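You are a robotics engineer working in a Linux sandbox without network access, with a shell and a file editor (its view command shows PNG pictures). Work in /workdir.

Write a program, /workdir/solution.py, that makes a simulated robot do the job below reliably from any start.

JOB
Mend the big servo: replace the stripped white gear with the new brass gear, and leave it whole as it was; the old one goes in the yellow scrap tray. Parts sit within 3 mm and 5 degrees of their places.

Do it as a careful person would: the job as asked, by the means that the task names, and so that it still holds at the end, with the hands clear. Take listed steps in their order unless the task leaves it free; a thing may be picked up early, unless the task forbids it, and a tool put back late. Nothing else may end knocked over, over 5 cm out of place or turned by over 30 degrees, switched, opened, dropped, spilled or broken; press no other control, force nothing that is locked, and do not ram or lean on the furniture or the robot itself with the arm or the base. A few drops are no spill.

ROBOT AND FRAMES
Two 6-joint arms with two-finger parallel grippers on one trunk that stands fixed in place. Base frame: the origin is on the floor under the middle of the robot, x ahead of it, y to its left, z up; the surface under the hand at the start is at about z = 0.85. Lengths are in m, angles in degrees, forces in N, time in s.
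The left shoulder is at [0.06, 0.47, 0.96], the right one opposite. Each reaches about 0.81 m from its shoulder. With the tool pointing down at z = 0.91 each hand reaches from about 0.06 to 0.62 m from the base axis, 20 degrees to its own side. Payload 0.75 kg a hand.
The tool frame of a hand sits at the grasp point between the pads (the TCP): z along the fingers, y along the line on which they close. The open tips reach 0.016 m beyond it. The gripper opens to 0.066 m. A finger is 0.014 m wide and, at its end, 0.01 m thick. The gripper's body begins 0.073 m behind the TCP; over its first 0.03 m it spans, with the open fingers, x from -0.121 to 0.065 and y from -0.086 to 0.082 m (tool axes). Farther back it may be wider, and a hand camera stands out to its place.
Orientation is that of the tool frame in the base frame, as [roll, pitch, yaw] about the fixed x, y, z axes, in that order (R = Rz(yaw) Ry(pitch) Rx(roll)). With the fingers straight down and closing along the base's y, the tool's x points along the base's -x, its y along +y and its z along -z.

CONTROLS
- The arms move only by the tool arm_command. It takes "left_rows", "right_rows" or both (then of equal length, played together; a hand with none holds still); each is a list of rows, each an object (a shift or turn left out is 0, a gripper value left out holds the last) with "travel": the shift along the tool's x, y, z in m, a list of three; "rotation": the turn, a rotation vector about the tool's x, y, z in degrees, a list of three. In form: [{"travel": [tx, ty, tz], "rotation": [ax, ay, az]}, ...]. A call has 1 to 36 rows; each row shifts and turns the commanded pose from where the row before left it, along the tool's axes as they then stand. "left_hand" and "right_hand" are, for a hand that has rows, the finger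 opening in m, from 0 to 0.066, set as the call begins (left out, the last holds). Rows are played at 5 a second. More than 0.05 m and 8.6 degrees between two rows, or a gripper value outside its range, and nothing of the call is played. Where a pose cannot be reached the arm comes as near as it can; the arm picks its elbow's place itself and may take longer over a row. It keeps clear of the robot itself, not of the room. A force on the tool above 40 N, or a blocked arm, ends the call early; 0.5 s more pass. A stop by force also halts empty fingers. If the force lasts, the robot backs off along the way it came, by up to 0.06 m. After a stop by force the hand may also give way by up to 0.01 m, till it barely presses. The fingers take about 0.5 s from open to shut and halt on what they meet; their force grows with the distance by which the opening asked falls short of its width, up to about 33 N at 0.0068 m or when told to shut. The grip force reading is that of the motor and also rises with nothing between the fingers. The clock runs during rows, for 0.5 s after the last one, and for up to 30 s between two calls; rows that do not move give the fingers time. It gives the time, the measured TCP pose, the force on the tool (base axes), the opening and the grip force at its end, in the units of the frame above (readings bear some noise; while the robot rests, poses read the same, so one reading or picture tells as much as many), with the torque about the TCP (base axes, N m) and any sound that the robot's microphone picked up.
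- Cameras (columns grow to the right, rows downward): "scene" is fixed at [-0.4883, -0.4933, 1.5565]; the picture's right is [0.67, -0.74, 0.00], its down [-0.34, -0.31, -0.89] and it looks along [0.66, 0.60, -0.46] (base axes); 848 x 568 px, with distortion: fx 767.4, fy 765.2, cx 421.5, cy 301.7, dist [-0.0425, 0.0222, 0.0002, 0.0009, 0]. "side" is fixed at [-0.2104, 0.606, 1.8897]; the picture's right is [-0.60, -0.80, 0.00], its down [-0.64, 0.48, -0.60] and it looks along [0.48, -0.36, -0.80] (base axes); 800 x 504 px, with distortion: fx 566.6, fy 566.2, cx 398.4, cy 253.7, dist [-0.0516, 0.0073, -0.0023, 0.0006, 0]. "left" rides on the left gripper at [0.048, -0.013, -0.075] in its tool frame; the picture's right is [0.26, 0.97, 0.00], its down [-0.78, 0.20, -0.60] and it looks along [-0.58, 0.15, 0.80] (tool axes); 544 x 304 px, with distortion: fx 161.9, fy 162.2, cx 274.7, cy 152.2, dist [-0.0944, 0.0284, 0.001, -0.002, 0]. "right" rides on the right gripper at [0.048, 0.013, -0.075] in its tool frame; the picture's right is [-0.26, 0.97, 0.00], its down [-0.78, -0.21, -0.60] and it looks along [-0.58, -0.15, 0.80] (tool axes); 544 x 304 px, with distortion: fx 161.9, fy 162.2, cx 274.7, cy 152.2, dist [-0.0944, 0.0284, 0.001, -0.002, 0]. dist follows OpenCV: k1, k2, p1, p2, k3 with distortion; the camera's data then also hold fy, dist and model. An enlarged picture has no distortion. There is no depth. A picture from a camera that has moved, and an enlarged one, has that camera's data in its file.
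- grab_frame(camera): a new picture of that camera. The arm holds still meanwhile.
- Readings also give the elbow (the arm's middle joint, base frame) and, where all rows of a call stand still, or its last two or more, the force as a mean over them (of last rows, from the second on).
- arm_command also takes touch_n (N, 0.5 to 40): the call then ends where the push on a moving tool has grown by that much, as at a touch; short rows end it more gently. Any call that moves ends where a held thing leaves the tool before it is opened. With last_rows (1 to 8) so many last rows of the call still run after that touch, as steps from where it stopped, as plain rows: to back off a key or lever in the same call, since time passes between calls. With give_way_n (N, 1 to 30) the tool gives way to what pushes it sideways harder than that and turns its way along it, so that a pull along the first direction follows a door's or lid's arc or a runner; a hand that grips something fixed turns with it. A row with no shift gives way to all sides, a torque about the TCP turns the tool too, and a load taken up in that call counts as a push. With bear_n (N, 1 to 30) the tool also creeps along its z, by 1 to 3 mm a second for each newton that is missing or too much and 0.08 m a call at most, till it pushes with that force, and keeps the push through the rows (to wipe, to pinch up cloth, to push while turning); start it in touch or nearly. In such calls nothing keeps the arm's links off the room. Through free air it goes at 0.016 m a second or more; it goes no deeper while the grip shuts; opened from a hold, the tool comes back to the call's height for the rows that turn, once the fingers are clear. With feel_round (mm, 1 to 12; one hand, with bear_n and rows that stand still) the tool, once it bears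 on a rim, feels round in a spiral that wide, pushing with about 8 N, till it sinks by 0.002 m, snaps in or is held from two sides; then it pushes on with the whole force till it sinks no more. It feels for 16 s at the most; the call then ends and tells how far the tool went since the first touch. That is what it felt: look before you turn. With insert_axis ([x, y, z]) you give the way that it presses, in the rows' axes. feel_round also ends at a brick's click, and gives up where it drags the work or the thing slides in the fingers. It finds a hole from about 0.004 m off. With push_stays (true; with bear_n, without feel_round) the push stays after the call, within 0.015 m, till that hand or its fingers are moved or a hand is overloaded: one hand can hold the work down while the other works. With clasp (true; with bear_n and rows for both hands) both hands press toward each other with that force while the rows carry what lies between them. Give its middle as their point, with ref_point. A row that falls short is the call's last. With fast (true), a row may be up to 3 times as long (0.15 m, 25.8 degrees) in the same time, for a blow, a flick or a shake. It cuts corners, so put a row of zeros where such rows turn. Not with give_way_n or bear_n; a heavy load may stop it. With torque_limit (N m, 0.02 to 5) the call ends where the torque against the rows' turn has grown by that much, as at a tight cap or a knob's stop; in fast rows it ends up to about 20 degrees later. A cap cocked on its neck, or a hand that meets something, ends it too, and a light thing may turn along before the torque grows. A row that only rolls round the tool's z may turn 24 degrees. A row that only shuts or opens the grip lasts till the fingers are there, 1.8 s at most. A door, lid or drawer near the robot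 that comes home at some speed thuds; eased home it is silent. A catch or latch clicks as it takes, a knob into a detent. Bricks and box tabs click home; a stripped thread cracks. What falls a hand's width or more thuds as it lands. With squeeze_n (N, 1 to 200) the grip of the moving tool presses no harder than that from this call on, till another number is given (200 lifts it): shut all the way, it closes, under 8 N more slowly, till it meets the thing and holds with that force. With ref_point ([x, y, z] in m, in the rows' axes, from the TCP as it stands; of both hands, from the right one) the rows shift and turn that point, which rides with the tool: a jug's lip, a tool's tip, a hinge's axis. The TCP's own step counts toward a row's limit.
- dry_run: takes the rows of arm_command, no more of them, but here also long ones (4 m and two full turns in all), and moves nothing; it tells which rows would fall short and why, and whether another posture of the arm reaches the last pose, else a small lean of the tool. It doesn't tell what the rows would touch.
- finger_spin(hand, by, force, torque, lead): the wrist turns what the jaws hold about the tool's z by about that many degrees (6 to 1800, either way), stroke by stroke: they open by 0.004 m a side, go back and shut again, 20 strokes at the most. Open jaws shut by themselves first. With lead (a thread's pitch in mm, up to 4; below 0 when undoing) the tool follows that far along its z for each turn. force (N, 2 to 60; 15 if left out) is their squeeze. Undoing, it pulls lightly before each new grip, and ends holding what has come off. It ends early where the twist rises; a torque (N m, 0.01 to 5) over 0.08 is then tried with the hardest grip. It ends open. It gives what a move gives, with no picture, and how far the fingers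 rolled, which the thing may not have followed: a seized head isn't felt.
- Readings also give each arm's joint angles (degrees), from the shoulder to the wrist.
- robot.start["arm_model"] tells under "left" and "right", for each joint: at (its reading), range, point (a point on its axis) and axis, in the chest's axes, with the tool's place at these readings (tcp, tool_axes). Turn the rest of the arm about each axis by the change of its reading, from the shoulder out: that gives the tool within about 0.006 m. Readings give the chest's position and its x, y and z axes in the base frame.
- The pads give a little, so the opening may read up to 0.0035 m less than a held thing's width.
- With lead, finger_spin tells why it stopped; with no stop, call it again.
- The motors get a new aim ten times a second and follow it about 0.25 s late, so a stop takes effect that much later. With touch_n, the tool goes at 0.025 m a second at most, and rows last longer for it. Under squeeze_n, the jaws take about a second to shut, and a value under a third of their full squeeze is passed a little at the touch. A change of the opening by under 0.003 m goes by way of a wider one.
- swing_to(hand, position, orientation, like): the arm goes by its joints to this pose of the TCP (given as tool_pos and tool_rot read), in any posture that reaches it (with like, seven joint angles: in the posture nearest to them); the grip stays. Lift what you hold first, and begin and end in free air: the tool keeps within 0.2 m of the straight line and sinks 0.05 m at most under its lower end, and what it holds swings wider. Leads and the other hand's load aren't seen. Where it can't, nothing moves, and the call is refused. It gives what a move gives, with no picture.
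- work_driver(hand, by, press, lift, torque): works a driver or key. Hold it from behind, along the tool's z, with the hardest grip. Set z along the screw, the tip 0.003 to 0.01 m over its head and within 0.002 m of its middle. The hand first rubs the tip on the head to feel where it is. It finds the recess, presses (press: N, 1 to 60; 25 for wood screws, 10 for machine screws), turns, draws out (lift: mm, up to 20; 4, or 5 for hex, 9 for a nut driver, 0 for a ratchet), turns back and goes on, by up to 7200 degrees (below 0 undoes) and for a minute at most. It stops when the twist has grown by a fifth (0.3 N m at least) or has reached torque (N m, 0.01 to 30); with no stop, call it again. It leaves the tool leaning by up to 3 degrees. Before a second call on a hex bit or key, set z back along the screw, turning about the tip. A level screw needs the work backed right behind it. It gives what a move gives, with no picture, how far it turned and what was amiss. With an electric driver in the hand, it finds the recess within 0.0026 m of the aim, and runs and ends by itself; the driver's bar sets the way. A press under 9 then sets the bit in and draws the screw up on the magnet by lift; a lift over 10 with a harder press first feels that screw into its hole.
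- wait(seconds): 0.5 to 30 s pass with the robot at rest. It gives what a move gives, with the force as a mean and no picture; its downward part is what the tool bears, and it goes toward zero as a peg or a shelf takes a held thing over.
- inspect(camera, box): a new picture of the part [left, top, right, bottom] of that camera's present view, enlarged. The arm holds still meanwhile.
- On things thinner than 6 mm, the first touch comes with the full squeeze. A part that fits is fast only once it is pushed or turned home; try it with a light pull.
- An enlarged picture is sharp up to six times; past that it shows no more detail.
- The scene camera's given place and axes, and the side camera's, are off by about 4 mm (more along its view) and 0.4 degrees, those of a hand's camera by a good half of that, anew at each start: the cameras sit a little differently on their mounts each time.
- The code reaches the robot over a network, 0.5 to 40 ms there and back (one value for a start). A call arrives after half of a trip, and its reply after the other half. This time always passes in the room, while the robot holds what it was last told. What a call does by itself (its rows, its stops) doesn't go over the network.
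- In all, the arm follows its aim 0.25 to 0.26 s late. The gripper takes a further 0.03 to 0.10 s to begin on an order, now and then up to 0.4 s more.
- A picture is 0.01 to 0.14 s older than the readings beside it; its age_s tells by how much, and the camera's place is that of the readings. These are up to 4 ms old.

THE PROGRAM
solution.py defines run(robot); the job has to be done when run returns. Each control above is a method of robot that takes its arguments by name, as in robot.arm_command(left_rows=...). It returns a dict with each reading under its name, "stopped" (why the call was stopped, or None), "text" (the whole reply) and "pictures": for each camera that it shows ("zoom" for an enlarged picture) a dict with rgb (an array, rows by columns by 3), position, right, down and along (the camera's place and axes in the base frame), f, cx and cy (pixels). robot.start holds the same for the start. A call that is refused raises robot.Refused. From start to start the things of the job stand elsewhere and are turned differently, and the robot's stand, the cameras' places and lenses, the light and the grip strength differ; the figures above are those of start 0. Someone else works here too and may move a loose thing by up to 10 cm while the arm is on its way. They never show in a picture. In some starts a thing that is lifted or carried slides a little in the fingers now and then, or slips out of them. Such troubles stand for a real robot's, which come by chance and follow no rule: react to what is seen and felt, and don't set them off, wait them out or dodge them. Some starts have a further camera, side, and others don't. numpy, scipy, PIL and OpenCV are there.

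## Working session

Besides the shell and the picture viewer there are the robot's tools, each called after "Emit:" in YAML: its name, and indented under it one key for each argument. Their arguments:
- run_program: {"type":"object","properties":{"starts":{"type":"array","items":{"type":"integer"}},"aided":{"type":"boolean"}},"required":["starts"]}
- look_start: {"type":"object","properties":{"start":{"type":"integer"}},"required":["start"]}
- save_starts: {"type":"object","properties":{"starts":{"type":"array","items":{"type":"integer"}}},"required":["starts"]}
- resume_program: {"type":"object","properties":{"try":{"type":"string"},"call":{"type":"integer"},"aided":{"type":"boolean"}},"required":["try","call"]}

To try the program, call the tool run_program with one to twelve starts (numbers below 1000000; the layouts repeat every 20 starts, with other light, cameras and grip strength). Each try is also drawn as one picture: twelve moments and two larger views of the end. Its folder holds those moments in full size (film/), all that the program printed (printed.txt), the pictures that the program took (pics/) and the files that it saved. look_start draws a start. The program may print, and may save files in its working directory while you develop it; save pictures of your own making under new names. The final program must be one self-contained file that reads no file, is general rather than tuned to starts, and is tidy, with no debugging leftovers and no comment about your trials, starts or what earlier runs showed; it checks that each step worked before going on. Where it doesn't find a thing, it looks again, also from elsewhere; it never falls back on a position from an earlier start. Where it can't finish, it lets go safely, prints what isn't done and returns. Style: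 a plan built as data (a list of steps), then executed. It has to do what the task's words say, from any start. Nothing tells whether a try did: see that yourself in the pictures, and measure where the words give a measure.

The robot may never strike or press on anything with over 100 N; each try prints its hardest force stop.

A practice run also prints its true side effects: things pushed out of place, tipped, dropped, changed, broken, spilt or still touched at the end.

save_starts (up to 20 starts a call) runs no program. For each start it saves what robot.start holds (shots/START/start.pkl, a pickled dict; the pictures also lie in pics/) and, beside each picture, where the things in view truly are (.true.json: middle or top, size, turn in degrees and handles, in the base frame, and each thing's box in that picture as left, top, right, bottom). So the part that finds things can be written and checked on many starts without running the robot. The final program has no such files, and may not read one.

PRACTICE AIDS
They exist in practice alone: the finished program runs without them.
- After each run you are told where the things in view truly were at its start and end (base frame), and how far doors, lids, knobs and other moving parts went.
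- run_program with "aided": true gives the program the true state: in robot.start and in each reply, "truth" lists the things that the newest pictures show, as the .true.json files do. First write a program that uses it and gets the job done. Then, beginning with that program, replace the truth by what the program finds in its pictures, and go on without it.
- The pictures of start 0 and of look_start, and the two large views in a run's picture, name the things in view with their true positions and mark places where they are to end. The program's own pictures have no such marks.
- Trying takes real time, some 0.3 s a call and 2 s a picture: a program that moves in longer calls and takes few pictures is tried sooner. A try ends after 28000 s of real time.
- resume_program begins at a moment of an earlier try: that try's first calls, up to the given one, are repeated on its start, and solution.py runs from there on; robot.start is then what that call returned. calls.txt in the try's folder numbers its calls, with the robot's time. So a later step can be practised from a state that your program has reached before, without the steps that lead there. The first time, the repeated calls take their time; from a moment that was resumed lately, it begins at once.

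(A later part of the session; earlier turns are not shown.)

```bash
cd /workdir && cat src/j_job.py
```

```text
# ---------------------------------------------------------------- the job

LOOKOUTS = [(0, 110), (70, 0), (0, -30)]
NUDGES = [(0, 0), (0, 0), (0.9, 0), (-0.9, 0), (0, 0.9), (0, -0.9)]
EYE_LEVEL = 80 * MM
PATIENCE = 7
ATTEMPTS = 20


class Job(Planner):
    """The moves of the job."""

    def travel(self, goal, opening=None):
        """Takes the hand to a pose in free air."""
        hand = self.hand
        route = easiest(*self.routes(goal, max(opening or 0, hand.arm.opening)))
        hand.follow(route, **({} if opening is None else {'left_hand': opening}))
        distance, angle = apart(goal, hand.pose)
        if distance > 30 * MM or angle > 10:
            raise Trouble('the hand did not get where it should')

    def rise(self, by, step=0.02):
        self.hand.move(shifted(self.hand.pose, UP * by), step)

    def look_over(self, point):
        self.travel(easiest(*self.lookouts(point), 100), None if self.held else WIDE_OPEN)
        self.see_servo(10 * MM, 2.0)

    def take_bearings(self):
        """Trusts the motors' word on how the hand is turned again, and looks at the servo from further off."""
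        self.hand.twist = np.eye(3)
        self.look_over(self.servo[:3, 3])

    def find(self, thing):
        """Finds a loose thing: from here, from over its last place, and then from all round."""
        if self.recognise(thing):
            return
        servo = self.servo[:3, 3]
        last = servo if thing.pose is None else thing.pose[:3, 3]
        for middle, radius, count in ((last, 0, 1), (last, 0.1, 4), (servo, 0.13, 6), (servo, 0.23, 7), (last, 0, 1)):
            for point in [middle + radius * toward(360 * k / count) for k in range(count)]:
                if point[0] - self.bench.front < self.bench.OPEN_DEPTH and min(self.lookouts(point)[1]) < 100:
                    self.look_over(point)
                    if self.recognise(thing):
                        return
        raise Hopeless(f'the {thing.name} was not found')

    def find_again(self, part):
        """Finds a part that has fallen or been moved, and makes sure of those that lie beside it."""
        self.find(part)
        for other in self.parts:
            if other is not part and other.where == 'bench' and apart(other.pose, part.pose)[0] < 80 * MM:
                self.look_over(other.pose[:3, 3])
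                T = self.see(other, other.pose, 8 * MM)
                if T is None:
                    self.find(other)
                else:
                    self.note(other, T)

    def hover_over(self, part):
        """Brings the open hand over a part, and returns the grip for it."""
        if part.where == 'servo':
            part.pose = self.servo @ part.seat
            self.travel(shifted(part.pose @ part.grip(), UP * HOVER), part.width + SPARE)
            self.need_servo(10 * MM, 2.0)
            return part.grip()
        for looks in range(4):
            try:
                grip = self.choose_grip(part)
            except Trouble:
                part.where = 'lost'
                self.look_over(part.pose[:3, 3])
                raise
            goal = shifted(part.pose @ grip, UP * HOVER)
            if looks and apart(goal, self.hand.pose)[1] < 15:
                return grip
            self.travel(goal, part.width + SPARE)
            self.see_servo(8 * MM, 2.0)
            self.see_loose(part, 10 * MM)
        raise Trouble(f'no grip was found for the {part.name}')

    def take(self, part):
        """Grips a part where it sits or lies, and lifts it clear."""
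        hand, grip = self.hand, self.hover_over(part)
        part.tried.append(part.pose @ grip)
        hand.reach(shifted(part.pose @ grip, UP * 15 * MM), 1.5 * MM)
        for within, closely in ((4 * MM, 0.7 * MM), (2 * MM, 1.0 * MM)):
            if part.where == 'servo':
                self.need_servo(within, 0.3)
            else:
                before = part.pose
                self.see_loose(part, within)
                if apart(before, part.pose)[1] > 45:
                    raise Trouble(f'the {part.name} lies the other way round')
            hand.reach(part.pose @ grip, closely, 6)
        hand.open_to(0, 4)
        if abs(hand.arm.opening - np.ptp(part.corners @ grip[:3, 1]) + 2 * MM) > 4 * MM:
            hand.open_to(part.width + SPARE)
            raise Trouble(f'the fingers missed the {part.name}')
        part.where, part.in_hand, part.tried = 'hand', inverse(hand.pose) @ part.pose, []
        self.see_held(part)
        self.lift(part)
        self.see_held(part)

    def lift(self, part):
        """Draws the held part clear: along its way in small steps if it is over its seat, else straight up."""
        hand, G, offset = self.hand, self.hand.pose, self.offset(part)
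        if length(offset[:2]) < 10 * MM and offset[2] < part.way[0][2] - 5 * MM:
            for by in np.arange(3 * MM, part.way[-1][2] + 2 * MM - offset[2], 3 * MM):
                hand.move(shifted(G, UP * by), learn=0.4)
            for point in part.way[-2::-1]:
                if point[2] > self.offset(part)[2]:
                    hand.move(shifted(G, self.servo[:3, :3] @ (point - offset)), step=0.01)
        else:
            lowest = part.lowest(G @ part.in_hand)
            floor = self.servo[2, 3] + 20 * MM if length(offset[:2]) < 45 * MM else self.bench.level
            if lowest < floor + OVER_BENCH - 5 * MM:
                self.rise(floor + OVER_BENCH - lowest, 0.01)

    def let_go(self, part, where, spare=SPARE):
        """Eases the push, opens the fingers and draws them up."""
        hand = self.hand
        part.where, part.pose = where, hand.pose @ part.in_hand
        hand.follow([hand.pose], learn=0)
        hand.open_to(part.width + spare)
        self.rise(15 * MM, 5 * MM)
        self.rise(25 * MM)

    def set_down(self, part):
        """Stands the held part on the bench. If the hand's camera will be low, it looks at the servo from higher up."""
        hand, spot = self.hand, self.choose_spot(part)
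        hover = shifted(spot, UP * OVER_BENCH) @ inverse(part.in_hand)
        lacking = self.servo[2, 3] + EYE_LEVEL - (hover @ inverse(hand.pose) @ hand.eye)[2, 3]
        if lacking > 10 * MM:
            self.travel(shifted(hover, UP * lacking))
            self.see_servo(15 * MM, 3.0)
        self.travel(hover)
        self.see_servo(6 * MM, 2.0)
        self.see_held(part)
        G = spot @ inverse(part.in_hand)
        with suppress(Blocked):
            hand.reach(shifted(G, UP * 10 * MM), 1.5 * MM)
            hand.move(shifted(G, -UP * 3 * MM), step=4 * MM, learn=0)
        self.let_go(part, 'bench')
        self.see_loose(part, 6 * MM)

    def scrap(self, part):
        """Lays the held part in the tray."""
        hand, tray = self.hand, self.tray
        if tray.where == 'lost':
            self.find(tray)
        self.travel(shifted(self.choose_drop(part), UP * (HOVER + 15 * MM)))
        self.see_held(part)
        self.see_loose(tray, 15 * MM)
        G = self.choose_drop(part)
        hand.reach(shifted(G, UP * 25 * MM), 3 * MM)
        hand.move(shifted(G, UP * 8 * MM), step=6 * MM)
        hand.move(G, step=4 * MM)
        self.let_go(part, 'lost', 10 * MM)
        if not self.see_in_tray(part):
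            raise Trouble(f'the {part.name} was not seen in the tray')
        part.where = 'tray'

    def over_seat(self, part, point):
        """The hand's pose when the held part stands upright at that point over its seat."""
        return self.servo @ shifted(part.seat, point) @ inverse(part.in_hand)

    def put_on(self, part):
        """Lowers the held part onto its seat by sight, and presses it home."""
        if self.grip_will_do(part):
            self.travel(self.over_seat(part, part.way[0]))
            self.need_servo(8 * MM, 2.0)
        if not (self.see_held(part) and self.grip_will_do(part)):
            print(f'The {part.name} cannot be fitted as it is held; setting it down for a new grip.')
            self.set_down(part)
            return
        for point in part.way[1:-1]:
            self.hand.reach(self.over_seat(part, point), 1.0 * MM)
            self.see_height(part)
        if not any(self.engage(part, millimetres(*nudge, 0)) for nudge in NUDGES):
            raise Trouble(f'the {part.name} did not go onto its pin')
        self.press_home(part)
        self.let_go(part, 'askew')
        self.see_servo(3 * MM, 0.3)
        self.see_loose(part, 3 * MM)
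        distance, angle = apart(part.pose, self.servo @ part.seat)
        if distance > 2.5 * MM or tilt_of(part.pose) > 4 or (part.snaps and angle > 5):
            raise Trouble(f'the {part.name} does not sit right')
        part.where = 'servo'

    def engage(self, part, nudge):
        """Lowers the held part over the tip of its pin or shaft; False if it comes to stand on the tip."""
        hand, top = self.hand, part.way[-1] + nudge
        hand.reach(self.over_seat(part, top), 0.4 * MM, 8)
        self.see_height(part)
        hand.reach(self.over_seat(part, top), 0.5 * MM, 8)
        hand.arm.heard.clear()
        height = lowest = self.offset(part)[2]
        sag, stalls = hand.arm.sag.copy(), 0
        while height > part.entry - 4 * MM:
            if stalls == PATIENCE:
                hand.arm.sag = sag
                return False
            hand.move(self.over_seat(part, nudge + UP * (height - 2 * MM)), learn=0.5)
            height = self.see_height(part)
            lowest, stalls = (height, 0) if height < lowest - 0.5 * MM else (lowest, stalls + 1)
        return True

    def press_home(self, part):
        """Pushes the engaged part straight down till it snaps in or is seen to lie on its seat."""
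        hand, G, height = self.hand, self.hand.pose, self.offset(part)[2]
        for depth in np.arange(3 * MM, height + 17 * MM, 2.5 * MM):
            if any('snap' in sound for sound in hand.arm.heard):
                return
            hand.move(shifted(G, -UP * depth), learn=0)
            if depth > height + (11 if part.snaps else 1) * MM and self.see_height(part) < 1.0 * MM:
                return
        raise Trouble(f'the {part.name} did not go down onto its seat')

    def get_clear(self):
        """Draws the hand up from whatever it was at, and notes a part that has left the fingers."""
        hand, part = self.hand, self.held
        if part and hand.arm.opening < EMPTY:
            part.where, part.pose = 'lost', hand.pose @ part.in_hand
        if self.held:
            self.lift(part)
            return
        near = length(hand.pose[:2, 3] - self.servo[:2, 3]) < 60 * MM
        lacking = (self.servo[2, 3] if near else self.bench.level) + HOVER - hand.pose[2, 3]
        if lacking > 5 * MM:
            self.rise(lacking, 0.01)

    def give_up(self):
        """Puts down what the hand holds, and takes the hand away."""
        if self.servo is None:
            return
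        for move in (self.get_clear, lambda: self.held and self.set_down(self.held), self.withdraw):
            try:
                move()
            except (Trouble, self.robot.Refused) as trouble:
                print(f'Also, {trouble}.')

    # ---- the steps of the plan

    def find_servo(self):
        """Takes the arms out of the cameras' way, and looks for the servo with each camera."""
        hand, other = self.hand, Arm(self.robot, 'right')
        other.follow(other.course(other.tool, pose(other.shoulder + [0.24, 0, 0.2], other.tool[:3, :3])))
        self.rise(max(1.14 - hand.pose[2, 3], 0))
        cameras = [Camera(self.robot, name) for name in ('side', 'scene') if name in self.robot.start['pictures']]
        for x, y in [hand.pose[:2, 3], (0.2, 0.25), (0.2, 0.1), (0.3, 0.1), (0.2, -0.05)]:
            hand.move(pose([x, y, 1.14], hand.pose[:3, :3]))
            for camera in cameras + [hand]:
                self.servo = self.spot_servo(camera, 0.85)
                if self.servo is not None:
                    self.bench = Bench(self.servo)
                    return
        raise Trouble('the servo was not found')

    def survey(self):
        """Measures the fingers, maps the bench, and finds the tray and the new gear."""
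        hand, finger_views, bench_views = self.hand, [], []
        for x, y in LOOKOUTS:
            self.look_over(self.servo[:3, 3] + millimetres(x, y, 0))
            bench_views.append(hand.look())
            finger_views.append(hand.look_at_fingers())
        hand.calibrate(finger_views)
        for view in bench_views:
            self.bench.note(view, hand.shapes(view.place) + self.standing_shapes())
        self.find(self.tray)
        self.find(self.brass)

    def shift(self, name, destination):
        """Takes a part to the bench, the tray or its seat on the servo."""
        part = self.things[name]
        deliver = {'bench': self.set_down, 'tray': self.scrap, 'servo': self.put_on}[destination]
        for _ in range(ATTEMPTS):
            try:
                self.get_clear()
                if self.astray:
                    self.take_bearings()
                if part.where == 'lost':
                    self.find_again(part)
                if part.where not in (destination, 'hand'):
                    self.take(part)
                if part.where == 'hand':
                    deliver(part)
            except Hopeless:
                raise
            except Trouble as trouble:
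                print(f'Trying again: {trouble}.')
            if part.where == destination:
                return
        raise Trouble(f'the {name} could not be brought to the {destination}')

    def withdraw(self):
        self.travel(easiest(*self.lookouts(self.servo[:3, 3])))


PLAN = [
    ('find the servo', Job.find_servo, ()),
    ('look over the bench', Job.survey, ()),
    ('take the horn off', Job.shift, ('horn', 'bench')),
    ('take the cover off', Job.shift, ('cover', 'bench')),
    ('put the white gear in the scrap tray', Job.shift, ('white gear', 'tray')),
    ('fit the brass gear', Job.shift, ('brass gear', 'servo')),
    ('put the cover back', Job.shift, ('cover', 'servo')),
    ('put the horn back', Job.shift, ('horn', 'servo')),
    ('take the hand away', Job.withdraw, ()),
]


def run(robot):
    job = Job(robot)
    for number, (_, step, arguments) in enumerate(PLAN):
        try:
            step(job, *arguments)
        except Exception as trouble:
            print(f'Stopped: {trouble}. Not done: {"; ".join(text for text, _, _ in PLAN[number:])}.')
            job.give_up()
            return
    print('The servo is mended.')
```

```bash
cd /workdir && cat src/a_geom.py src/b_model.py src/b_parts.py
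```

```text
from contextlib import suppress
from itertools import product

import cv2
import numpy as np
from scipy.ndimage import binary_closing, binary_opening, distance_transform_edt, gaussian_filter1d, map_coordinates
from scipy.spatial import ConvexHull
from scipy.spatial.transform import Rotation

MM = 0.001
UP = np.array([0.0, 0.0, 1.0])


class Trouble(Exception):
    """Something did not work out."""


class Blocked(Trouble):
    """The hand has met something."""


class Hopeless(Trouble):
    """Trying again would not help."""


# ---------------------------------------------------------------- poses

def pose(position=(0, 0, 0), rotation=None):
    T = np.eye(4)
    T[:3, 3] = position
    if rotation is not None:
        T[:3, :3] = rotation
    return T


def turn(axis, degrees):
    return Rotation.from_euler(axis, degrees, degrees=True).as_matrix()


def from_rotvec(v):
    return Rotation.from_rotvec(v).as_matrix()


def to_rotvec(R):
    return Rotation.from_matrix(R).as_rotvec()


def apply(T, points):
    return np.asarray(points) @ T[:3, :3].T + T[:3, 3]


def carried(poses, points):
    """The points as each of the poses places them."""
    return np.einsum('gij,pj->gpi', poses[:, :3, :3], points) + poses[:, None, :3, 3]


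def inverse(T):
    return pose(-T[:3, :3].T @ T[:3, 3], T[:3, :3].T)


def shifted(T, by):
    return pose(T[:3, 3] + by, T[:3, :3])


def toward(heading):
    return turn('z', heading)[:, 0]


def yaw_of(T):
    return np.degrees(np.arctan2(T[1, 0] - T[0, 1], T[0, 0] + T[1, 1]))


def tilt_of(T):
    return np.degrees(np.arccos(np.clip(T[2, 2], -1, 1)))


def lean_of(T):
    """How far a hand leans about its closing axis, toward its camera's side."""
    return np.degrees(np.arctan2(-T[..., 2, 0], -T[..., 2, 2]))


def wrapped(angle, period=360.0):
    return (angle + period / 2) % period - period / 2


def length(v):
    return float(np.linalg.norm(v))


def between(A, B, share):
    return pose(A[:3, 3] + share * (B[:3, 3] - A[:3, 3]),
                from_rotvec(share * to_rotvec(B[:3, :3] @ A[:3, :3].T)) @ A[:3, :3])


def apart(A, B):
    """Distance in m and in degrees."""
    return length(B[:3, 3] - A[:3, 3]), np.degrees(length(to_rotvec(B[:3, :3] @ A[:3, :3].T)))


def lack(values, wanted, unit):
    """A cost that grows with the square of what the values fall short by."""
    return (np.maximum(wanted - values, 0) / unit) ** 2


def millimetres(*values):
    return np.array(values, float) * MM


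# ---------------------------------------------------------------- the things, measured in mm

class Shape:
    """Convex pieces of one tone. With no tone it only hides others; a flat marking hides nothing."""

    def __init__(self, name, pieces, tone=None, weight=1.0, seen_where=None):
        self.name, self.pieces, self.tone, self.weight, self.seen_where = name, pieces, tone, weight, seen_where
        corners = np.concatenate(pieces)
        self.solid = np.ptp(corners[:, 2]) > 0
        if self.solid:
            self.faces = np.unique(ConvexHull(corners).equations.round(7), axis=0)

    def placed(self, T):
        return [apply(T, piece) for piece in self.pieces]

    def moved(self, T):
        seen_where = self.seen_where and (lambda points: self.seen_where(apply(inverse(T), points)))
        return Shape(self.name, self.placed(T), self.tone, self.weight, seen_where)

    def blends_with(self, other):
        """Whether this shape's edge is lost where the other lies behind it."""
        if self.solid and other.solid and self.tone == other.tone:
            return True
        return other.name in {'blue': ('finger',), 'brass': ('tray', 'small wheel', 'pinion')}.get(self.tone, ())

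    def gap(self, T, points):
        """How far the points lie outside this shape, when it stands at T."""
        return (apply(inverse(T), points) @ self.faces[:, :3].T + self.faces[:, 3]).max(-1)

    def hides(self, T, eye, points):
        """Which of the points lie clearly behind this shape, when it stands at T."""
        if not self.solid:
            return np.zeros(len(points), bool)
        eye, points = apply(inverse(T), eye), apply(inverse(T), points)
        distance = np.linalg.norm(points - eye, axis=1)
        rate = (points - eye) @ self.faces[:, :3].T / distance[:, None]
        crossing = -(self.faces[:, :3] @ eye + self.faces[:, 3]) / np.where(abs(rate) > 1e-9, rate, 1e-9)
        enters = np.where(rate < -1e-9, crossing, 0).max(1)
        leaves = np.where(rate >= -1e-9, crossing, np.inf).min(1)
        return (enters < leaves) & (enters < distance - 3 * MM)


def prism(outline, *levels):
    return np.array([[x, y, z] for z in levels for x, y in outline], float) * MM


def box(half_x, y0, y1, *levels):
    return prism([(-half_x, y0), (half_x, y0), (half_x, y1), (-half_x, y1)], *levels)


def disc(x, y, radius, *levels, corners=24):
    angles = np.arange(corners) * 2 * np.pi / corners
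    return prism(np.stack([x + radius * np.cos(angles), y + radius * np.sin(angles)], 1), *levels)


def toothed(count, root, tip, root_half, tip_half, *levels):
    tooth = np.array([(root_half, root - 0.2), (tip_half, tip), (-tip_half, tip), (-root_half, root - 0.2)])
    return [disc(0, 0, root, *levels, corners=2 * count)] + [
        prism(tooth @ turn('z', 360 * k / count)[:2, :2].T, *levels) for k in range(count)]


def lattice(xs, ys, zs):
    return np.array(list(product(xs, ys, zs)), float) * MM


def standing(shapes, T):
    return [(shape, T) for shape in shapes]


def corners_of(shapes, T=np.eye(4)):
    return np.concatenate([piece for shape in shapes for piece in shape.placed(T)])


def pieces_of(pairs):
    return [piece for shape, T in pairs for piece in shape.placed(T)]


def finger(side, opening):
    """In the grip frame: the tool's axes, set midway between the edges of the two fingertips."""
    corners = [(-5.15, 0, 0), (5.15, 0, 0), (5.15, 0.5, 0),
               (-19.8, 4, -41), (12.8, 4, -41), (12.8, 20, -41), (-19.8, 20, -41)]
    return (np.array(corners) * MM + [0, opening / 2, 0]) * [1, side, 1]


def fingers(opening):
    return [Shape('finger', [finger(side, opening)], 'dark', seen_where=lambda p: p[:, 2] > -28 * MM)
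            for side in (1, -1)]


def finger_roots(opening):
    root = prism([(-24, 4), (15, 4), (15, 46), (-24, 46)], -38, -62) + [0, opening / 2, 0]
    return [Shape('finger', [root * [1, side, 1]]) for side in (1, -1)]


def hand_skin(opening):
    """Points all over the fingers, their rail, the camera, the motor and the wrist."""
    tip, knuckle = lattice((-6, 6), (0, 4), (0,)), lattice((-37, 22), (5, 27), (-62,))
    one = np.concatenate([tip + share * (knuckle - tip) for share in np.linspace(0, 1, 7)]) + [0, opening / 2, 0]
    return np.concatenate([one, one * [1, -1, 1],
                           lattice((-30, -1, 28), np.linspace(-86, 86, 9), (-85,)),
                           lattice((-30, 28), np.linspace(-86, 86, 7), (-120,)),
                           lattice((46, 65), np.linspace(-35, 15, 4), (-88, -112)),
                           lattice((-70, -100, -128), (-28, 0, 28), (-115, -165)),
                           disc(0, 0, 38, -170, -245, corners=8)])


# The servo's frame has its origin amid the top of the blue case, with the output shaft toward -y.
# A loose part's frame has its origin amid its underside.

BENCH = -50 * MM
PLATE = 6 * MM
SHAFT = (0, -19)
PIN = (0, 1.1)
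SIDES = (1, -1)

PLATES = [Shape('plate', [box(42, -62, 62, -44, -50)]), Shape('plate', [lattice((-53, -9), (93, 137), (-44, -50))])]
MOUNT = ([Shape('block', [box(15, 38 * end, 50.1 * end, -20.5, -44)], 'pale',
                seen_where=lambda points: abs(points[:, 1]) > 39 * MM) for end in SIDES]
         + [Shape('screw', [disc(8.06 * side, 44.33 * end, 3.04, -20)], 'dark') for side in SIDES for end in SIDES]
         + [Shape('screw', [disc(32.3 * side, 52.3 * end, 3.47, -44)], 'grey') for side in SIDES for end in SIDES]
         + [Shape('case', [box(19, -38, 38, -0.1, -44)]), Shape('spare pin', [disc(-31, 115, 3, -30, -44, corners=8)])]
         + PLATES)
WORKS = ([Shape('top', [box(18.6, -37.6, 37.6, 0)], 'blue'),
          Shape('pinion', [disc(0, 18.5, 4.3, 8, 16)]),
          Shape('output gear', [disc(*SHAFT, 14.7, 0.5, 7.5)])]
         + [Shape('dowel', [disc(14 * side, 33.1, 2.1, 0, 4.2)], 'not blue', 0.5) for side in SIDES])
OUTPUT_SHAFT = [Shape('shaft', [disc(*SHAFT, 4, 7.5, 34)])]

COVER = [Shape('cover', [box(19, -38, 38, 0, 24)], 'dark', 0.4),
         Shape('lid', [box(18.93, -38, 38, 24)], 'blue'),
         Shape('hole', [disc(0, -19.15, 4.6, 24.05)], 'not blue')]
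HORN = ([Shape('horn', [np.concatenate([disc(0, 0, 16, 7.8, 15.3, corners=48), disc(0, 0, 15.3, 16, corners=48)])],
               'red'),
         Shape('hub', [disc(0, 0, 8, 0, 8)]),
         Shape('hole', [disc(0, 0, 4.2, -0.01)], 'dark')]
        + [Shape('hole', [disc(11.05 * np.sin(a), 11.05 * np.cos(a), 0.97, 16.01, corners=12)], 'dark')
           for a in np.arange(6) * np.pi / 3])
TRAY = [Shape('tray', [np.concatenate([disc(32 * side, 42 * end, radius, level, corners=16) for side in SIDES
                                       for end in SIDES for radius, level in ((6.5, 0), (8, 25))])], 'yellow')]
TRAY_FLOOR = 4 * MM
TRAY_WALLS = ([Shape('wall', [lattice((37 * side, 40 * side), (-50, 50), (0, 25))]) for side in SIDES]
              + [Shape('wall', [box(40, 47 * end, 50 * end, 0, 25)]) for end in SIDES])


def gear(tone):
    return [Shape('wheel', toothed(30, 12.49, 13.93, 0.88, 0.39, 7.96, 16), tone),
            Shape('hole', [disc(0, 0, 1.88, 16)], 'dark'),
            Shape('hole', [disc(0, 0, 1.88, 0)], 'dark'),
            Shape('small wheel', [disc(0, 0, 6, 0, 8)])]
```

```bash
cd /workdir && cat src/c_vision.py
```

```text
# ---------------------------------------------------------------- pictures

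GLARE = 0.45


def tone_map(rgb, tone):
    """A picture in which things of that tone are brighter than what lies round them."""
    r, g, b = rgb[..., 0], rgb[..., 1], rgb[..., 2]
    if tone == 'dark':
        return -(r + g + b) / 3
    if tone == 'blue':
        return b - r
    if tone == 'not blue':
        return r - b
    if tone == 'red':
        return r - g
    if tone == 'white':
        return 2 * np.minimum(r, b) - r
    if tone == 'grey':
        return 100 * (b + 15) / (r + 25)
    if tone == 'pale':
        return b - 0.6 * r
    if tone == 'yellow':
        share = cv2.GaussianBlur((g - b) / (g + b + 20), (0, 0), 0.8)
        return 200 * np.clip(share / np.percentile(share, 99.5), 0.36, 0.6)
    return 0.8 * g - 1.2 * b


def colour_mask(rgb, colour):
    """The pixels of that colour, judged against the well lit wood in the same picture."""
    smooth = cv2.GaussianBlur(rgb, (0, 0), 0.7) + 4
    r, g, b = np.moveaxis(smooth, -1, 0)
    warmth = (r - b) * ((r > g) & (r < 1.5 * g) & (r < 2.4 * b))
    wood = smooth[warmth >= np.percentile(warmth[warmth >= min(8, warmth.max())], 50)]
    r, g, b = np.moveaxis(smooth / np.median(wood, axis=0), -1, 0)
    return {'wood': (r > 0.78 * b) & (r > 0.31),
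            'red': (r > 1.6 * g) & (r > 1.3 * b),
            'yellow': (g > 1.28 * b) & (g > 0.85 * r) | (g > 1.8 * b) & (g > 0.65 * r),
            'white': (r < 0.81 * b) & (r > 0.5 * b) & (b > 0.7),
            'dim': (r < 0.83 * b) & (r > 0.35 * b) & (r < 0.62),
            'black': (r < 0.9 * b) & (r > 0.35 * b) & (r < 0.28)}[colour]


class View:
    """One picture without distortion, and where its camera stood."""

    def __init__(self, picture):
        self.f, self.centre = picture['f'], np.array([picture['cx'], picture['cy']])
        rgb = picture['rgb']
        if 'dist' in picture:
            given = np.array([[self.f, 0, self.centre[0]], [0, picture['fy'], self.centre[1]], [0, 0, 1]])
            square = np.array([[self.f, 0, self.centre[0]], [0, self.f, self.centre[1]], [0, 0, 1]])
            rgb = cv2.undistort(np.ascontiguousarray(rgb), given, np.array(picture['dist'], float), None, square)
        self.rgb = rgb.astype(np.float32)
        self.size = np.array(rgb.shape[1::-1])
        self.place = camera_place(picture)
        self.tones = {}

    def tone(self, name):
        if name not in self.tones:
            self.tones[name] = tone_map(self.rgb, name)
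        return self.tones[name]

    def project(self, points):
        local = apply(inverse(self.place), points)
        return self.centre + self.f * local[..., :2] / np.maximum(local[..., 2:], 0.004)

    def depth(self, point):
        return float((point - self.place[:3, 3]) @ self.place[:3, 2])

    def shows(self, pixels, margin=0):
        return np.all((pixels >= margin) & (pixels <= self.size - 1 - margin), axis=-1)

    def on_level(self, pixels, z):
        """Where the rays through these pixels meet the level z."""
        flat = (np.asarray(pixels, float) - self.centre) / self.f
        rays = np.concatenate([flat, np.ones_like(flat[..., :1])], -1) @ self.place[:3, :3].T
        return self.place[:3, 3] + rays * (z - self.place[2, 3]) / np.minimum(rays[..., 2:], -1e-3)

    def mask(self, pieces, grow=0):
        """The pixels that these convex pieces (corners in the room) cover."""
        canvas = np.zeros(self.size[::-1], np.uint8)
        for piece in pieces:
            hull = cv2.convexHull(np.clip(self.project(piece), -4000, 4000).astype(np.float32))
            cv2.fillConvexPoly(canvas, np.round(hull * 16).astype(np.int32), 1, shift=4)
        if grow:
            canvas = cv2.dilate(canvas, cv2.getStructuringElement(cv2.MORPH_ELLIPSE, (2 * grow + 1,) * 2))
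        return canvas.astype(bool)

    def patches(self, mask, level, smallest, largest):
        """The places on that level of the mask's patches of a fitting size."""
        _, _, stats, middles = cv2.connectedComponentsWithStats(mask.astype(np.uint8))
        return [point for point, (_, _, width, height, area) in zip(self.on_level(middles[1:], level), stats[1:])
                for pixel in [self.depth(point) / self.f]
                if smallest < np.sqrt(area) * pixel and max(width, height) * pixel < largest]

    def pick(self, image, pixels):
        index = np.clip(np.round(pixels).astype(int), 0, self.size - 1)
        return image[index[..., 1], index[..., 0]]


class Patch:
    """The main patch of one colour near a point, as far as the given pieces leave it free."""

    def __init__(self, view, colour, point, pieces):
        self.view, self.point, self.free = view, point, ~view.mask(pieces, 2)
        coloured = binary_opening(colour_mask(view.rgb, colour) & self.free, iterations=2)
        count, labels, stats, middles = cv2.connectedComponentsWithStats(coloured.astype(np.uint8))
        distances = np.linalg.norm(middles - view.project(point), axis=1) * view.depth(point) / view.f
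        canvas = np.zeros(labels.shape, np.uint8)
        if count > 1:
            main = 1 + np.argmax(stats[1:, cv2.CC_STAT_AREA] / (1 + (distances[1:] / 0.01) ** 2))
            cv2.fillConvexPoly(canvas, cv2.convexHull(cv2.findNonZero((labels == main).astype(np.uint8))), 1)
        self.inside = canvas.astype(bool) & self.free

    def covered(self, corners):
        return self.view.mask([corners]) & self.free

    def centred(self, corners, T):
        """T, shifted on its level so that these corners, placed by it, come over the patch."""
        masks = self.inside, self.covered(apply(T, corners))
        if not all(mask.any() for mask in masks):
            return T
        here, there = self.view.on_level([np.argwhere(mask).mean(0)[::-1] for mask in masks], T[2, 3])
        return shifted(T, here - there)

    def match(self, corners):
        """How well the patch agrees with the outline of these corners, from 0 to 1; little of it may be unseen."""
        covered = self.covered(corners)
        whole = cv2.contourArea(cv2.convexHull(self.view.project(corners).astype(np.float32)))
        return (covered & self.inside).sum() / max((covered | self.inside).sum(), 0.75 * whole, 1)


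def camera_place(picture):
    axes = np.array([picture['right'], picture['down'], picture['along']]).T
    return pose(picture['position'], Rotation.from_matrix(axes).as_matrix())


class Camera:
    """One of the cameras."""

    def __init__(self, robot, name):
        self.robot, self.name, self.lens = robot, name, robot.start['pictures'][name]
        self.place = camera_place(self.lens)

    def look(self, points=None, zoom=6.0):
        """A new picture that holds these points, enlarged as far as they allow."""
        size = np.array(self.lens['rgb'].shape[1::-1], float)
        low, high = np.zeros(2), size
        if points is not None:
            local = apply(inverse(self.place), np.reshape(points, (-1, 3)))
            flat = np.clip(local[:, :2] / np.maximum(local[:, 2:], 0.01), -1.8, 1.8)
            square = np.minimum((flat ** 2).sum(1, keepdims=True), 3.0)
            k1, k2 = self.lens.get('dist', [0, 0])[:2]
            pixels = self.lens['f'] * flat * (1 + k1 * square + k2 * square ** 2) + [self.lens['cx'], self.lens['cy']]
            low, high = np.clip(pixels.min(0) - 6, 0, size), np.clip(pixels.max(0) + 6, 0, size)
            half = np.maximum(high - low, size / zoom) / 2
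            middle = np.clip((low + high) / 2, half, size - half)
            low, high = middle - half, middle + half
        reply = self.robot.inspect(camera=self.name, box=[int(round(v)) for v in (*low, *high)])
        return View(reply['pictures']['zoom'])


# ---------------------------------------------------------------- fitting a model's outline to pictures

class Outline:
    """The points of one shape's silhouette that a view can show; others are (shape, pose) pairs round it.

    The cover's glossy lid only shows its own tone when it faces the camera.
    """

    def __init__(self, view, shape, T, others, spacing):
        ends = []
        for piece in shape.pieces:
            pixels = view.project(apply(T, piece)).astype(np.float32)
            hull = cv2.convexHull(pixels, clockwise=False, returnPoints=False)[:, 0]
            ends.append(np.stack([piece[hull], piece[np.roll(hull, -1)]], 1))
        ends = np.concatenate(ends)
        pixels = view.project(apply(T, ends))
        along = pixels[:, 1] - pixels[:, 0]
        spans = np.linalg.norm(along, axis=1) + 1e-9
        total = np.concatenate([[0], np.cumsum(spans)])
        marks = np.arange(spacing / 2, total[-1], min(spacing, total[-1] / 12))
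        edge = np.searchsorted(total, marks) - 1
        share = ((marks - total[edge]) / spans[edge])[:, None]
        points = ends[edge, 0] + share * (ends[edge, 1] - ends[edge, 0])
        normals = np.stack([along[edge, 1], -along[edge, 0]], 1) / spans[edge, None]
        pixels = view.project(apply(T, points))
        keep = view.shows(pixels, 4)
        alike = pieces_of([(other, place) for other, place in others if shape.blends_with(other)])
        if alike or len(shape.pieces) > 1:
            keep &= ~view.pick(view.mask(alike + shape.placed(T)), pixels + 2.5 * normals)
        across = normals @ view.place[:3, :2].T * 1.2 * MM
        probes = apply(T, points) + np.array([across, -across])
        for other, place in others:
            keep &= ~other.hides(place, view.place[:3, 3], probes.reshape(-1, 3)).reshape(2, -1).any(0)
        if shape.seen_where is not None:
            keep &= shape.seen_where(points)
        if shape.name == 'lid':
            sight = view.place[:3, 3] - T[:3, 3]
            keep &= sight @ T[:3, 2] > GLARE * length(sight)
        self.view, self.shape = view, shape
        self.points, self.normals, self.pixels = points[keep], normals[keep], pixels[keep]

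    def slopes(self, offsets, blur):
        """How steeply the shape's tone falls outward, at these offsets along each normal."""
        sideways = self.normals[:, ::-1] * [1, -1]
        grid = (self.pixels[:, None, None] + offsets[None, :, None, None] * self.normals[:, None, None]
                + np.array([-1.0, 0.0, 1.0])[None, None, :, None] * sideways[:, None, None])
        values = map_coordinates(self.view.tone(self.shape.tone), [grid[..., 1], grid[..., 0]],
                                 order=1, mode='nearest').mean(-1)
        step = offsets[1] - offsets[0]
        return -gaussian_filter1d(values, blur / step, axis=1, order=1, mode='nearest') / step

    def search(self, reach):
        """Finds the edge near each point; sets its pixel and how far it is trusted."""
        offsets = np.arange(-reach - 3, reach + 3.01, 0.5)
        slopes = self.slopes(offsets, 0.8 + reach / 15)
        peaks = np.zeros_like(slopes)
        middle = slopes[:, 1:-1]
        peaks[:, 1:-1] = middle * ((middle >= slopes[:, :-2]) & (middle > slopes[:, 2:]))
        nearness = np.exp(-0.5 * (offsets / reach) ** 2) * (abs(offsets) <= reach)
        best = np.clip(np.argmax(peaks * nearness, axis=1), 1, len(offsets) - 2)
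        rows = np.arange(len(best))
        before, top, after = slopes[rows, best - 1], slopes[rows, best], slopes[rows, best + 1]
        fraction = np.clip(0.5 * (before - after) / np.minimum(before - 2 * top + after, -1e-6), -0.5, 0.5)
        self.found = self.pixels + (offsets[best] + 0.5 * fraction)[:, None] * self.normals
        strength = (peaks * (nearness > 0))[rows, best]
        self.trust = np.clip((strength - 0.8) / 2.5, 0, 1)


def outlines(views, shapes, T, others, spacing=3.0):
    """The visible silhouettes of a model at pose T."""
    lines = [Outline(view, shape, T, [(s, T) for s in shapes if s is not shape] + list(others), spacing)
             for view in views for shape in shapes if shape.tone]
    return [line for line in lines if len(line.points)]


def slide(view, shapes, T, others, reach):
    """Moves T across the view, by up to reach pixels, to where its outline meets the most edges."""
    steps = np.arange(-reach, reach + 1, max(1.0, reach / 25))
    shifts = np.stack(np.meshgrid(steps, steps), -1).reshape(-1, 2)
    votes = np.zeros(len(shifts))
    free = ~view.mask([piece for shape, place in others if shape.name == 'finger' for piece in shape.placed(place)], 3)
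    for outline in outlines([view], shapes, T, [], spacing=5.0):
        smooth = cv2.GaussianBlur(view.tone(outline.shape.tone), (0, 0), 1.0 + reach / 25)
        slope = np.stack(np.gradient(smooth)[::-1], -1) * free[..., None]
        slope /= np.linalg.norm(slope, axis=-1, keepdims=True) + 2.0
        pixels = outline.pixels[:, None] + shifts[None]
        fall = -np.einsum('psk,pk->ps', view.pick(slope, pixels), outline.normals) * view.shows(pixels)
        votes += outline.shape.weight * (np.maximum(fall, 0) ** 2).sum(0)
    best = shifts[np.argmax(votes * (1 - 0.1 * (shifts ** 2).sum(1) / reach ** 2))]
    return shifted(T, view.place[:3, :2] @ best * view.depth(T[:3, 3]) / view.f)


class Fit:
    """A model's pose, and the share and count of the points of its visible outline that lie on edges of the picture.

    `spread` is how far such points lie from their middle; `holes` counts those round its holes, less the misses there.
    """

    def __init__(self, T, support=0.0, count=0, spread=0.0, holes=0):
        self.T, self.support, self.count, self.spread, self.holes = T, support, count, spread, holes

    def score(self):
        return self.support * self.count

    def good(self, support=0.6, count=25):
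        return self.support >= support and self.count >= count


def fit(views, shapes, T, others=(), reaches=(8, 5, 3, 2), shift_sd=0.01, turn_sd=(5, 5, 5), prior=None):
    """Refines T so that the model's outline lies on the pictures' edges; it is held loosely to the prior."""
    prior = T if prior is None else prior
    stiffness = 1 / np.concatenate([np.broadcast_to(shift_sd, 3), np.radians(turn_sd)]) ** 2
    for reach in reaches:
        lines = outlines(views, shapes, T, others)
        if not lines:
            return Fit(T)
        for line in lines:
            line.search(reach)
        trust = np.concatenate([line.trust * line.shape.weight for line in lines])
        for step in range(5):
            misses, rows = [], []
            for line in lines:
                points, view = apply(T, line.points), line.view
                pixels = view.project(points)
                misses.append(np.sum((line.found - pixels) * line.normals, 1))
                pull = np.concatenate([view.f * line.normals,
                                       -np.sum((pixels - view.centre) * line.normals, 1)[:, None]], 1)
                pull = pull @ view.place[:3, :3].T / ((points - view.place[:3, 3]) @ view.place[:3, 2])[:, None]
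                rows.append(np.concatenate([pull, np.cross(points - T[:3, 3], pull)], 1))
            gap, J = np.concatenate(misses), np.concatenate(rows)
            weight = trust / (1 + (gap / (reach * (0.5 if step < 2 else 0.25))) ** 2) ** 2
            drift = np.concatenate([T[:3, 3] - prior[:3, 3], to_rotvec(T[:3, :3] @ prior[:3, :3].T)])
            change = np.linalg.solve(J.T @ (J * weight[:, None]) + np.diag(stiffness),
                                     J.T @ (weight * gap) - stiffness * drift)
            T = pose(T[:3, 3] + change[:3], from_rotvec(change[3:]) @ T[:3, :3])
    hits = (abs(gap) < 1.2) & (np.concatenate([line.trust for line in lines]) > 0.2)
    shapes = [line.shape for line in lines for _ in line.points]
    spread = length(np.concatenate([line.points for line in lines])[hits].std(0)) if hits.any() else 0.0
    return Fit(T, float(np.average(hits, weights=[shape.weight for shape in shapes])), int(hits.sum()), spread,
               sum(1 if hit else -1 for hit, shape in zip(hits, shapes) if shape.name == 'hole'))


def locate(view, shapes, T, others, within, turn_sd=(5, 5, 5), enough=0.9):
    """Fits a model that may stand up to within from T, from several first guesses if need be."""
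    reach = max(int(within * view.f / view.depth(T[:3, 3])), 4)
    spread = np.ptp(np.clip(view.project(corners_of(shapes, T)), 0, view.size), axis=0).max()
    reaches = [wide for wide in (28, 20, 14) if wide < 0.7 * reach * spread / view.f] + [10, 7, 5, 3, 2]
    leans = [np.zeros(3), *(0.7 * np.diag(turn_sd)), *(-0.7 * np.diag(turn_sd))]
    best = Fit(T)
    for lean in leans:
        guess = slide(view, shapes, pose(T[:3, 3], from_rotvec(np.radians(lean)) @ T[:3, :3]), others, reach)
        found = fit([view], shapes, guess, others, reaches, within, turn_sd, prior=T)
        if found.score() > best.score():
            best = found
        if best.good(enough):
            break
    return best
```

```bash
cd /workdir && cat src/d_arm.py src/e_hand.py src/f_bench.py
```

```text
# ---------------------------------------------------------------- moving an arm

class Linkage:
    """The six joints of one arm."""

    JOINTS = [0, 1, 3, 4, 5, 6]

    def __init__(self, model, chest):
        self.zero = np.radians(np.array(model['at'])[self.JOINTS])
        self.limits = np.radians(np.array(model['range'])[self.JOINTS])
        self.points = apply(chest, np.array(model['point'])[self.JOINTS])
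        axes = np.array(model['axis'])[self.JOINTS] @ chest[:3, :3].T
        self.axes = axes / np.linalg.norm(axes, axis=1, keepdims=True)
        self.tool = chest @ pose(model['tcp'], Rotation.from_matrix(np.array(model['tool_axes']).T).as_matrix())

    def forward(self, angles):
        """The tool's pose, and how it changes with each joint."""
        T, axes, points = np.eye(4), [], []
        turns = from_rotvec(self.axes * (angles - self.zero)[:, None])
        for axis, point, R in zip(self.axes, self.points, turns):
            axes.append(T[:3, :3] @ axis)
            points.append(apply(T, point))
            T = T @ pose(point - R @ point, R)
        T = T @ self.tool
        return T, np.vstack([np.cross(axes, T[:3, 3] - np.array(points)).T, np.array(axes).T])

    def solve(self, T, angles):
        """The joint angles, near the given ones, that bring the tool to T or closest to it."""
        for _ in range(30):
            now, J = self.forward(angles)
            error = np.concatenate([T[:3, 3] - now[:3, 3], to_rotvec(T[:3, :3] @ now[:3, :3].T)])
            if abs(error).max() < 1e-6:
                break
            step = np.linalg.solve(J.T @ J + 1e-5 * np.eye(6), J.T @ error)
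            angles = angles + step * min(1.0, 0.3 / (abs(step).max() + 1e-12))
            angles = np.clip(angles, self.limits[:, 0], self.limits[:, 1])
        return angles


class Arm:
    """Moves one arm to poses as its motors read them.

    A joint only turns once its aim leads it by some slack, so that is added in the direction of travel.
    The sag that is left is learnt from where each move ends.
    """

    WRIST, BOTH_LINKS = millimetres(0, 0, -216), 0.606
    SLACK = np.radians([0.1, 0.7, 0.4, 0.12, 0.25, 0.15])
    STIFFNESS = 320
    NOTICED = np.radians([0.04, 0.1, 0.15, 0.1, 0.15, 0.2])

    def __init__(self, robot, side):
        self.robot, self.side, self.heard = robot, side, []
        start = robot.start
        self.linkage = Linkage(start['arm_model'][side], pose(start['chest position'], np.array(start['chest axes']).T))
        self.shoulder = self.linkage.points[1]
        self.note(start)
        self.aim = self.tool
        self.sag, self.ways = np.zeros(6), np.zeros(6)

    def note(self, reply):
        self.heard += [line for line in reply['text'].split('\n') if line.startswith('heard')]
        rotation = Rotation.from_euler('xyz', reply[self.side + '_tool_rot'], degrees=True).as_matrix()
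        self.opening, self.from_camera = reply[self.side + '_gripper_width'], None
        self.stands_at(pose(reply[self.side + '_tool_pos'], rotation),
                       np.radians(np.array(reply[self.side + '_joint angles'])[Linkage.JOINTS]))
        return reply

    def stands_at(self, tool, rough_angles):
        self.tool, self.angles = tool, self.linkage.solve(tool, rough_angles)

    def settle(self, camera):
        """Follows the arm as it settles after a reading, by how its camera's place changes from picture to picture."""
        if self.from_camera is None:
            self.from_camera = inverse(camera) @ self.tool
        self.stands_at(camera @ self.from_camera, self.angles)

    def play(self, aims, **options):
        """Takes the aim through these poses."""
        rows = []
        for aim in aims:
            distance, angle = apart(self.aim, aim)
            count = int(max(distance / 0.045, angle / 8)) + 1
            for target in [between(self.aim, aim, (k + 1) / count) for k in range(count)]:
                step = inverse(self.aim) @ target
                rows.append({'travel': step[:3, 3].round(7).tolist(),
                             'rotation': np.degrees(to_rotvec(step[:3, :3])).round(5).tolist()})
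                self.aim = target
        for first in range(0, len(rows), 36):
            reply = self.note(self.robot.arm_command(**{self.side + '_rows': rows[first:first + 36]}, **options))
            if reply['stopped']:
                self.aim = self.tool
                raise Trouble(f'the {self.side} arm stopped: {reply["stopped"]}')

    def follow(self, poses, learn=0.6, **options):
        """Takes the tool through these poses."""
        aims, angles = [], self.angles
        for T in poses:
            before, angles = angles, self.linkage.solve(T, angles)
            share = np.clip(abs(angles - before) * len(poses) / self.NOTICED - 0.5, 0, 1)
            self.ways += share * (np.sign(angles - before) - self.ways)
            aims.append(self.linkage.forward(angles + self.sag + self.SLACK * self.ways)[0])
        self.play(aims + aims[-1:], **options)
        self.sag += learn * np.clip(angles - self.angles, -0.03, 0.03)

    def push(self, sag):
        """Roughly the force that comes of the change from that sag, if the tool has not given way to it."""
        shift = length(self.linkage.forward(self.angles)[1][:3] @ (self.sag - sag))
        return self.STIFFNESS * shift / max(length(self.tool[:3, 3] - self.shoulder), 0.35) ** 2

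    def bearing(self, T):
        out = T[..., :2, 3] - self.shoulder[:2]
        return np.degrees(np.arctan2(out[..., 1], out[..., 0]))

    def wrist(self, T):
        """With the hand at T: the wrist's distance from the shoulder, its bend, and the roll of the last joint."""
        out = T[..., :3, :3] @ self.WRIST + T[..., :3, 3] - self.shoulder
        distance = np.linalg.norm(out, axis=-1, keepdims=True)
        out /= distance
        above = (UP - out * out[..., 2:]) / np.sqrt(np.maximum(1 - out[..., 2:] ** 2, 1e-9))
        straight = np.minimum(distance / self.BOTH_LINKS, 1)
        forearm = np.einsum('...ij,...i->j...', T[..., :3, :3], out * straight - above * np.sqrt(1 - straight ** 2))
        bend = np.arctan2(np.hypot(forearm[0], forearm[1]), forearm[2])
        return distance[..., 0], np.degrees(bend), np.degrees(np.arctan2(-forearm[1], -forearm[0]))

    def roll(self, T):
        return self.wrist(T)[2]

    def course(self, A, B, step=0.02):
        """Poses along the straight way from A to B; the wrist rolls round the side on which it has no stop."""
        spin = self.roll(B) - self.roll(A) + wrapped(self.bearing(B) - self.bearing(A))
        unspun = pose(B[:3, 3], turn('z', -spin) @ B[:3, :3])
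        distance, angle = apart(A, unspun)
        count = int(max(distance / step, np.hypot(angle, spin) / 6)) + 1
        poses = [between(A, unspun, (k + 1) / count) for k in range(count)]
        return [pose(T[:3, 3], turn('z', spin * (k + 1) / count) @ T[:3, :3]) for k, T in enumerate(poses)]


# ---------------------------------------------------------------- the working hand

TIPS = pose(millimetres(3, -1.3, 16))
WIDE_OPEN = 0.066
EMPTY = 5 * MM


def grip_rotation(heading, lean):
    """Fingers down, the camera's side toward the heading, and the wrist leaning that way (or back, below 0)."""
    return turn('z', heading) @ turn('y', lean) @ np.diag([1.0, -1.0, -1.0])


class Hand:
    """The left hand, moved by its grip frame. What its camera sees corrects what the motors read."""

    def __init__(self, robot):
        self.arm, self.camera = Arm(robot, 'left'), Camera(robot, 'left')
        self.mount = inverse(self.arm.tool) @ self.camera.place
        self.tips, self.offset, self.twist = TIPS, np.zeros(3), np.eye(3)

    @property
    def pose(self):
        T = self.arm.tool @ self.tips
        return pose(T[:3, 3] + self.offset, self.twist @ T[:3, :3])

    @property
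    def eye(self):
        return self.pose @ inverse(self.tips) @ self.mount

    def as_read(self, G):
        return pose(G[:3, 3] - self.offset, self.twist.T @ G[:3, :3]) @ inverse(self.tips)

    def correct(self, seen, true):
        """Takes up the error by which a fixed thing was seen off its place."""
        G, T = true @ inverse(seen) @ self.pose, self.arm.tool @ self.tips
        self.offset, self.twist = G[:3, 3] - T[:3, 3], G[:3, :3] @ T[:3, :3].T

    def shapes(self, eye=None):
        """The fingers as they stand now, or as they stood when the camera was there."""
        G = self.pose if eye is None else eye @ inverse(self.mount) @ self.tips
        return standing(fingers(self.arm.opening) + finger_roots(self.arm.opening), G)

    def look(self, points=None, zoom=6.0):
        """A new picture, with the camera's place as corrected."""
        self.camera.place = self.eye
        view = self.camera.look(points, zoom)
        self.arm.settle(view.place)
        view.place = self.eye
        return view

    def look_at_fingers(self):
        return self.look(corners_of(fingers(WIDE_OPEN), self.pose), 2)

    def calibrate(self, views):
        """Measures where the open fingertips lie before the camera, against the brightest of several backgrounds."""
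        view = views[-1]
        view.rgb = np.max([other.rgb for other in views], 0)
        found = locate(view, fingers(self.arm.opening), self.pose, [], 8 * MM, (0.1, 0.1, 0.1), 0.8)
        if not found.good(0.6):
            raise Trouble('the fingertips were not made out')
        self.tips = self.tips @ inverse(self.pose) @ found.T

    def stretch(self, grips):
        """How hard it is for the arm to hold each of these poses; 0 is at ease."""
        distance, bend, roll = self.arm.wrist(pose(-self.offset) @ grips)
        return (lack(0.57, distance, 3 * MM) + lack(0.585, distance, 0.7 * MM)
                + lack(bend, 25, 1.5) + lack(118, bend, 1) + lack(157, abs(roll), 1))

    def follow(self, grips, **options):
        self.arm.follow([self.as_read(G) for G in grips], **options)

    def move(self, G, step=0.02, **options):
        self.follow(self.arm.course(self.pose, G, step), **options)

    def reach(self, G, within, tries=4):
        """Moves, and corrects until the hand is there; height may be off three times as far."""
        sag = self.arm.sag.copy()
        for _ in range(tries):
            miss = G[:3, 3] - self.pose[:3, 3]
            if length(miss[:2]) < within and abs(miss[2]) < 3 * within and apart(G, self.pose)[1] < 1:
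                return
            self.move(G)
            if self.arm.push(sag) > 20:
                self.arm.sag = sag
                raise Blocked('something is in the way of the hand')

    def open_to(self, opening, rows=3):
        self.arm.play([self.arm.aim] * rows, left_hand=min(opening, WIDE_OPEN))


# ---------------------------------------------------------------- room on the bench

def gaps(clouds, known):
    """How near each cloud of points comes to the known shapes."""
    return np.min([shape.gap(T, clouds).min(1) for shape, T in known if shape.solid and shape not in PLATES], 0)


class Bench:
    """A map of the bench top round the servo.

    Whatever hides its wood is taken to be tall, but to lean back from the front edge as an easel does.
    So is whatever lies unseen far behind that edge.
    """

    CELL, SPAN, OPEN_DEPTH, EASEL = 5 * MM, 0.4, 0.3, np.radians(56)

    def __init__(self, servo):
        self.level = servo[2, 3] + BENCH
        self.corner = servo[:2, 3] - self.SPAN
        steps = np.arange(0, 2 * self.SPAN, self.CELL)
        xs, ys = np.meshgrid(self.corner[0] + steps, self.corner[1] + steps, indexing='ij')
        self.cells = np.stack([xs, ys, np.full_like(xs, self.level)], -1)
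        self.wood, self.other = np.zeros((2, *xs.shape), bool)
        self.room = self.bare = np.full(xs.shape, self.SPAN)
        self.ground = self.level + PLATE * np.any([shape.gap(servo, self.cells + UP * MM) < 0 for shape in PLATES], 0)
        self.front = self.corner[0]

    def note(self, view, known):
        """Adds what a wide picture from the hand shows above the knuckles and beside the known shapes."""
        pixels = view.project(self.cells)
        seen = view.shows(pixels, 2) & (pixels[..., 1] < 0.65 * view.size[1])
        seen &= ~view.pick(view.mask(pieces_of(known), 5), pixels)
        wood = view.pick(colour_mask(view.rgb, 'wood'), pixels)
        self.wood |= seen & wood
        self.other |= seen & ~wood
        front = int(np.median(np.argmax(self.wood, 0)[self.wood.any(0)]))
        self.front = self.corner[0] + front * self.CELL
        behind = self.cells[..., 0] - self.front
        tall = binary_closing(binary_opening(self.other & (behind > 20 * MM), np.ones((3, 3))), np.ones((7, 7)))
        tall |= ~self.wood & (behind > self.OPEN_DEPTH)
        self.room = (distance_transform_edt(~tall) - distance_transform_edt(tall)) * self.CELL
        self.bare = distance_transform_edt(self.wood & ~self.other) * self.CELL

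    def at(self, layer, points):
        index = np.clip(np.round((points[..., :2] - self.corner) / self.CELL).astype(int), 0, len(layer) - 1)
        return layer[index[..., 0], index[..., 1]]

    def is_open(self, point):
        """Whether a loose thing could lie at that point."""
        return -20 * MM < point[0] - self.front < self.OPEN_DEPTH + 30 * MM and self.at(self.room, point) > -15 * MM

    def crowding(self, poses, points, known, margin):
        """How badly points that ride with each pose crowd the bench and what stands on it; 0 is at ease."""
        points = carried(poses, points)
        x, _, z = np.moveaxis(points - [self.front, 0, self.level], -1, 0)
        room = np.maximum(self.at(self.room, points), z * np.cos(self.EASEL) - x * np.sin(self.EASEL))
        return (lack(room.min(1), 30 * MM, 4 * MM) + lack(gaps(points, known), margin, 0.08 * margin)
                + lack((points[..., 2] - self.at(self.ground, points)).min(1), 0.4 * margin, 0.05 * margin))
```

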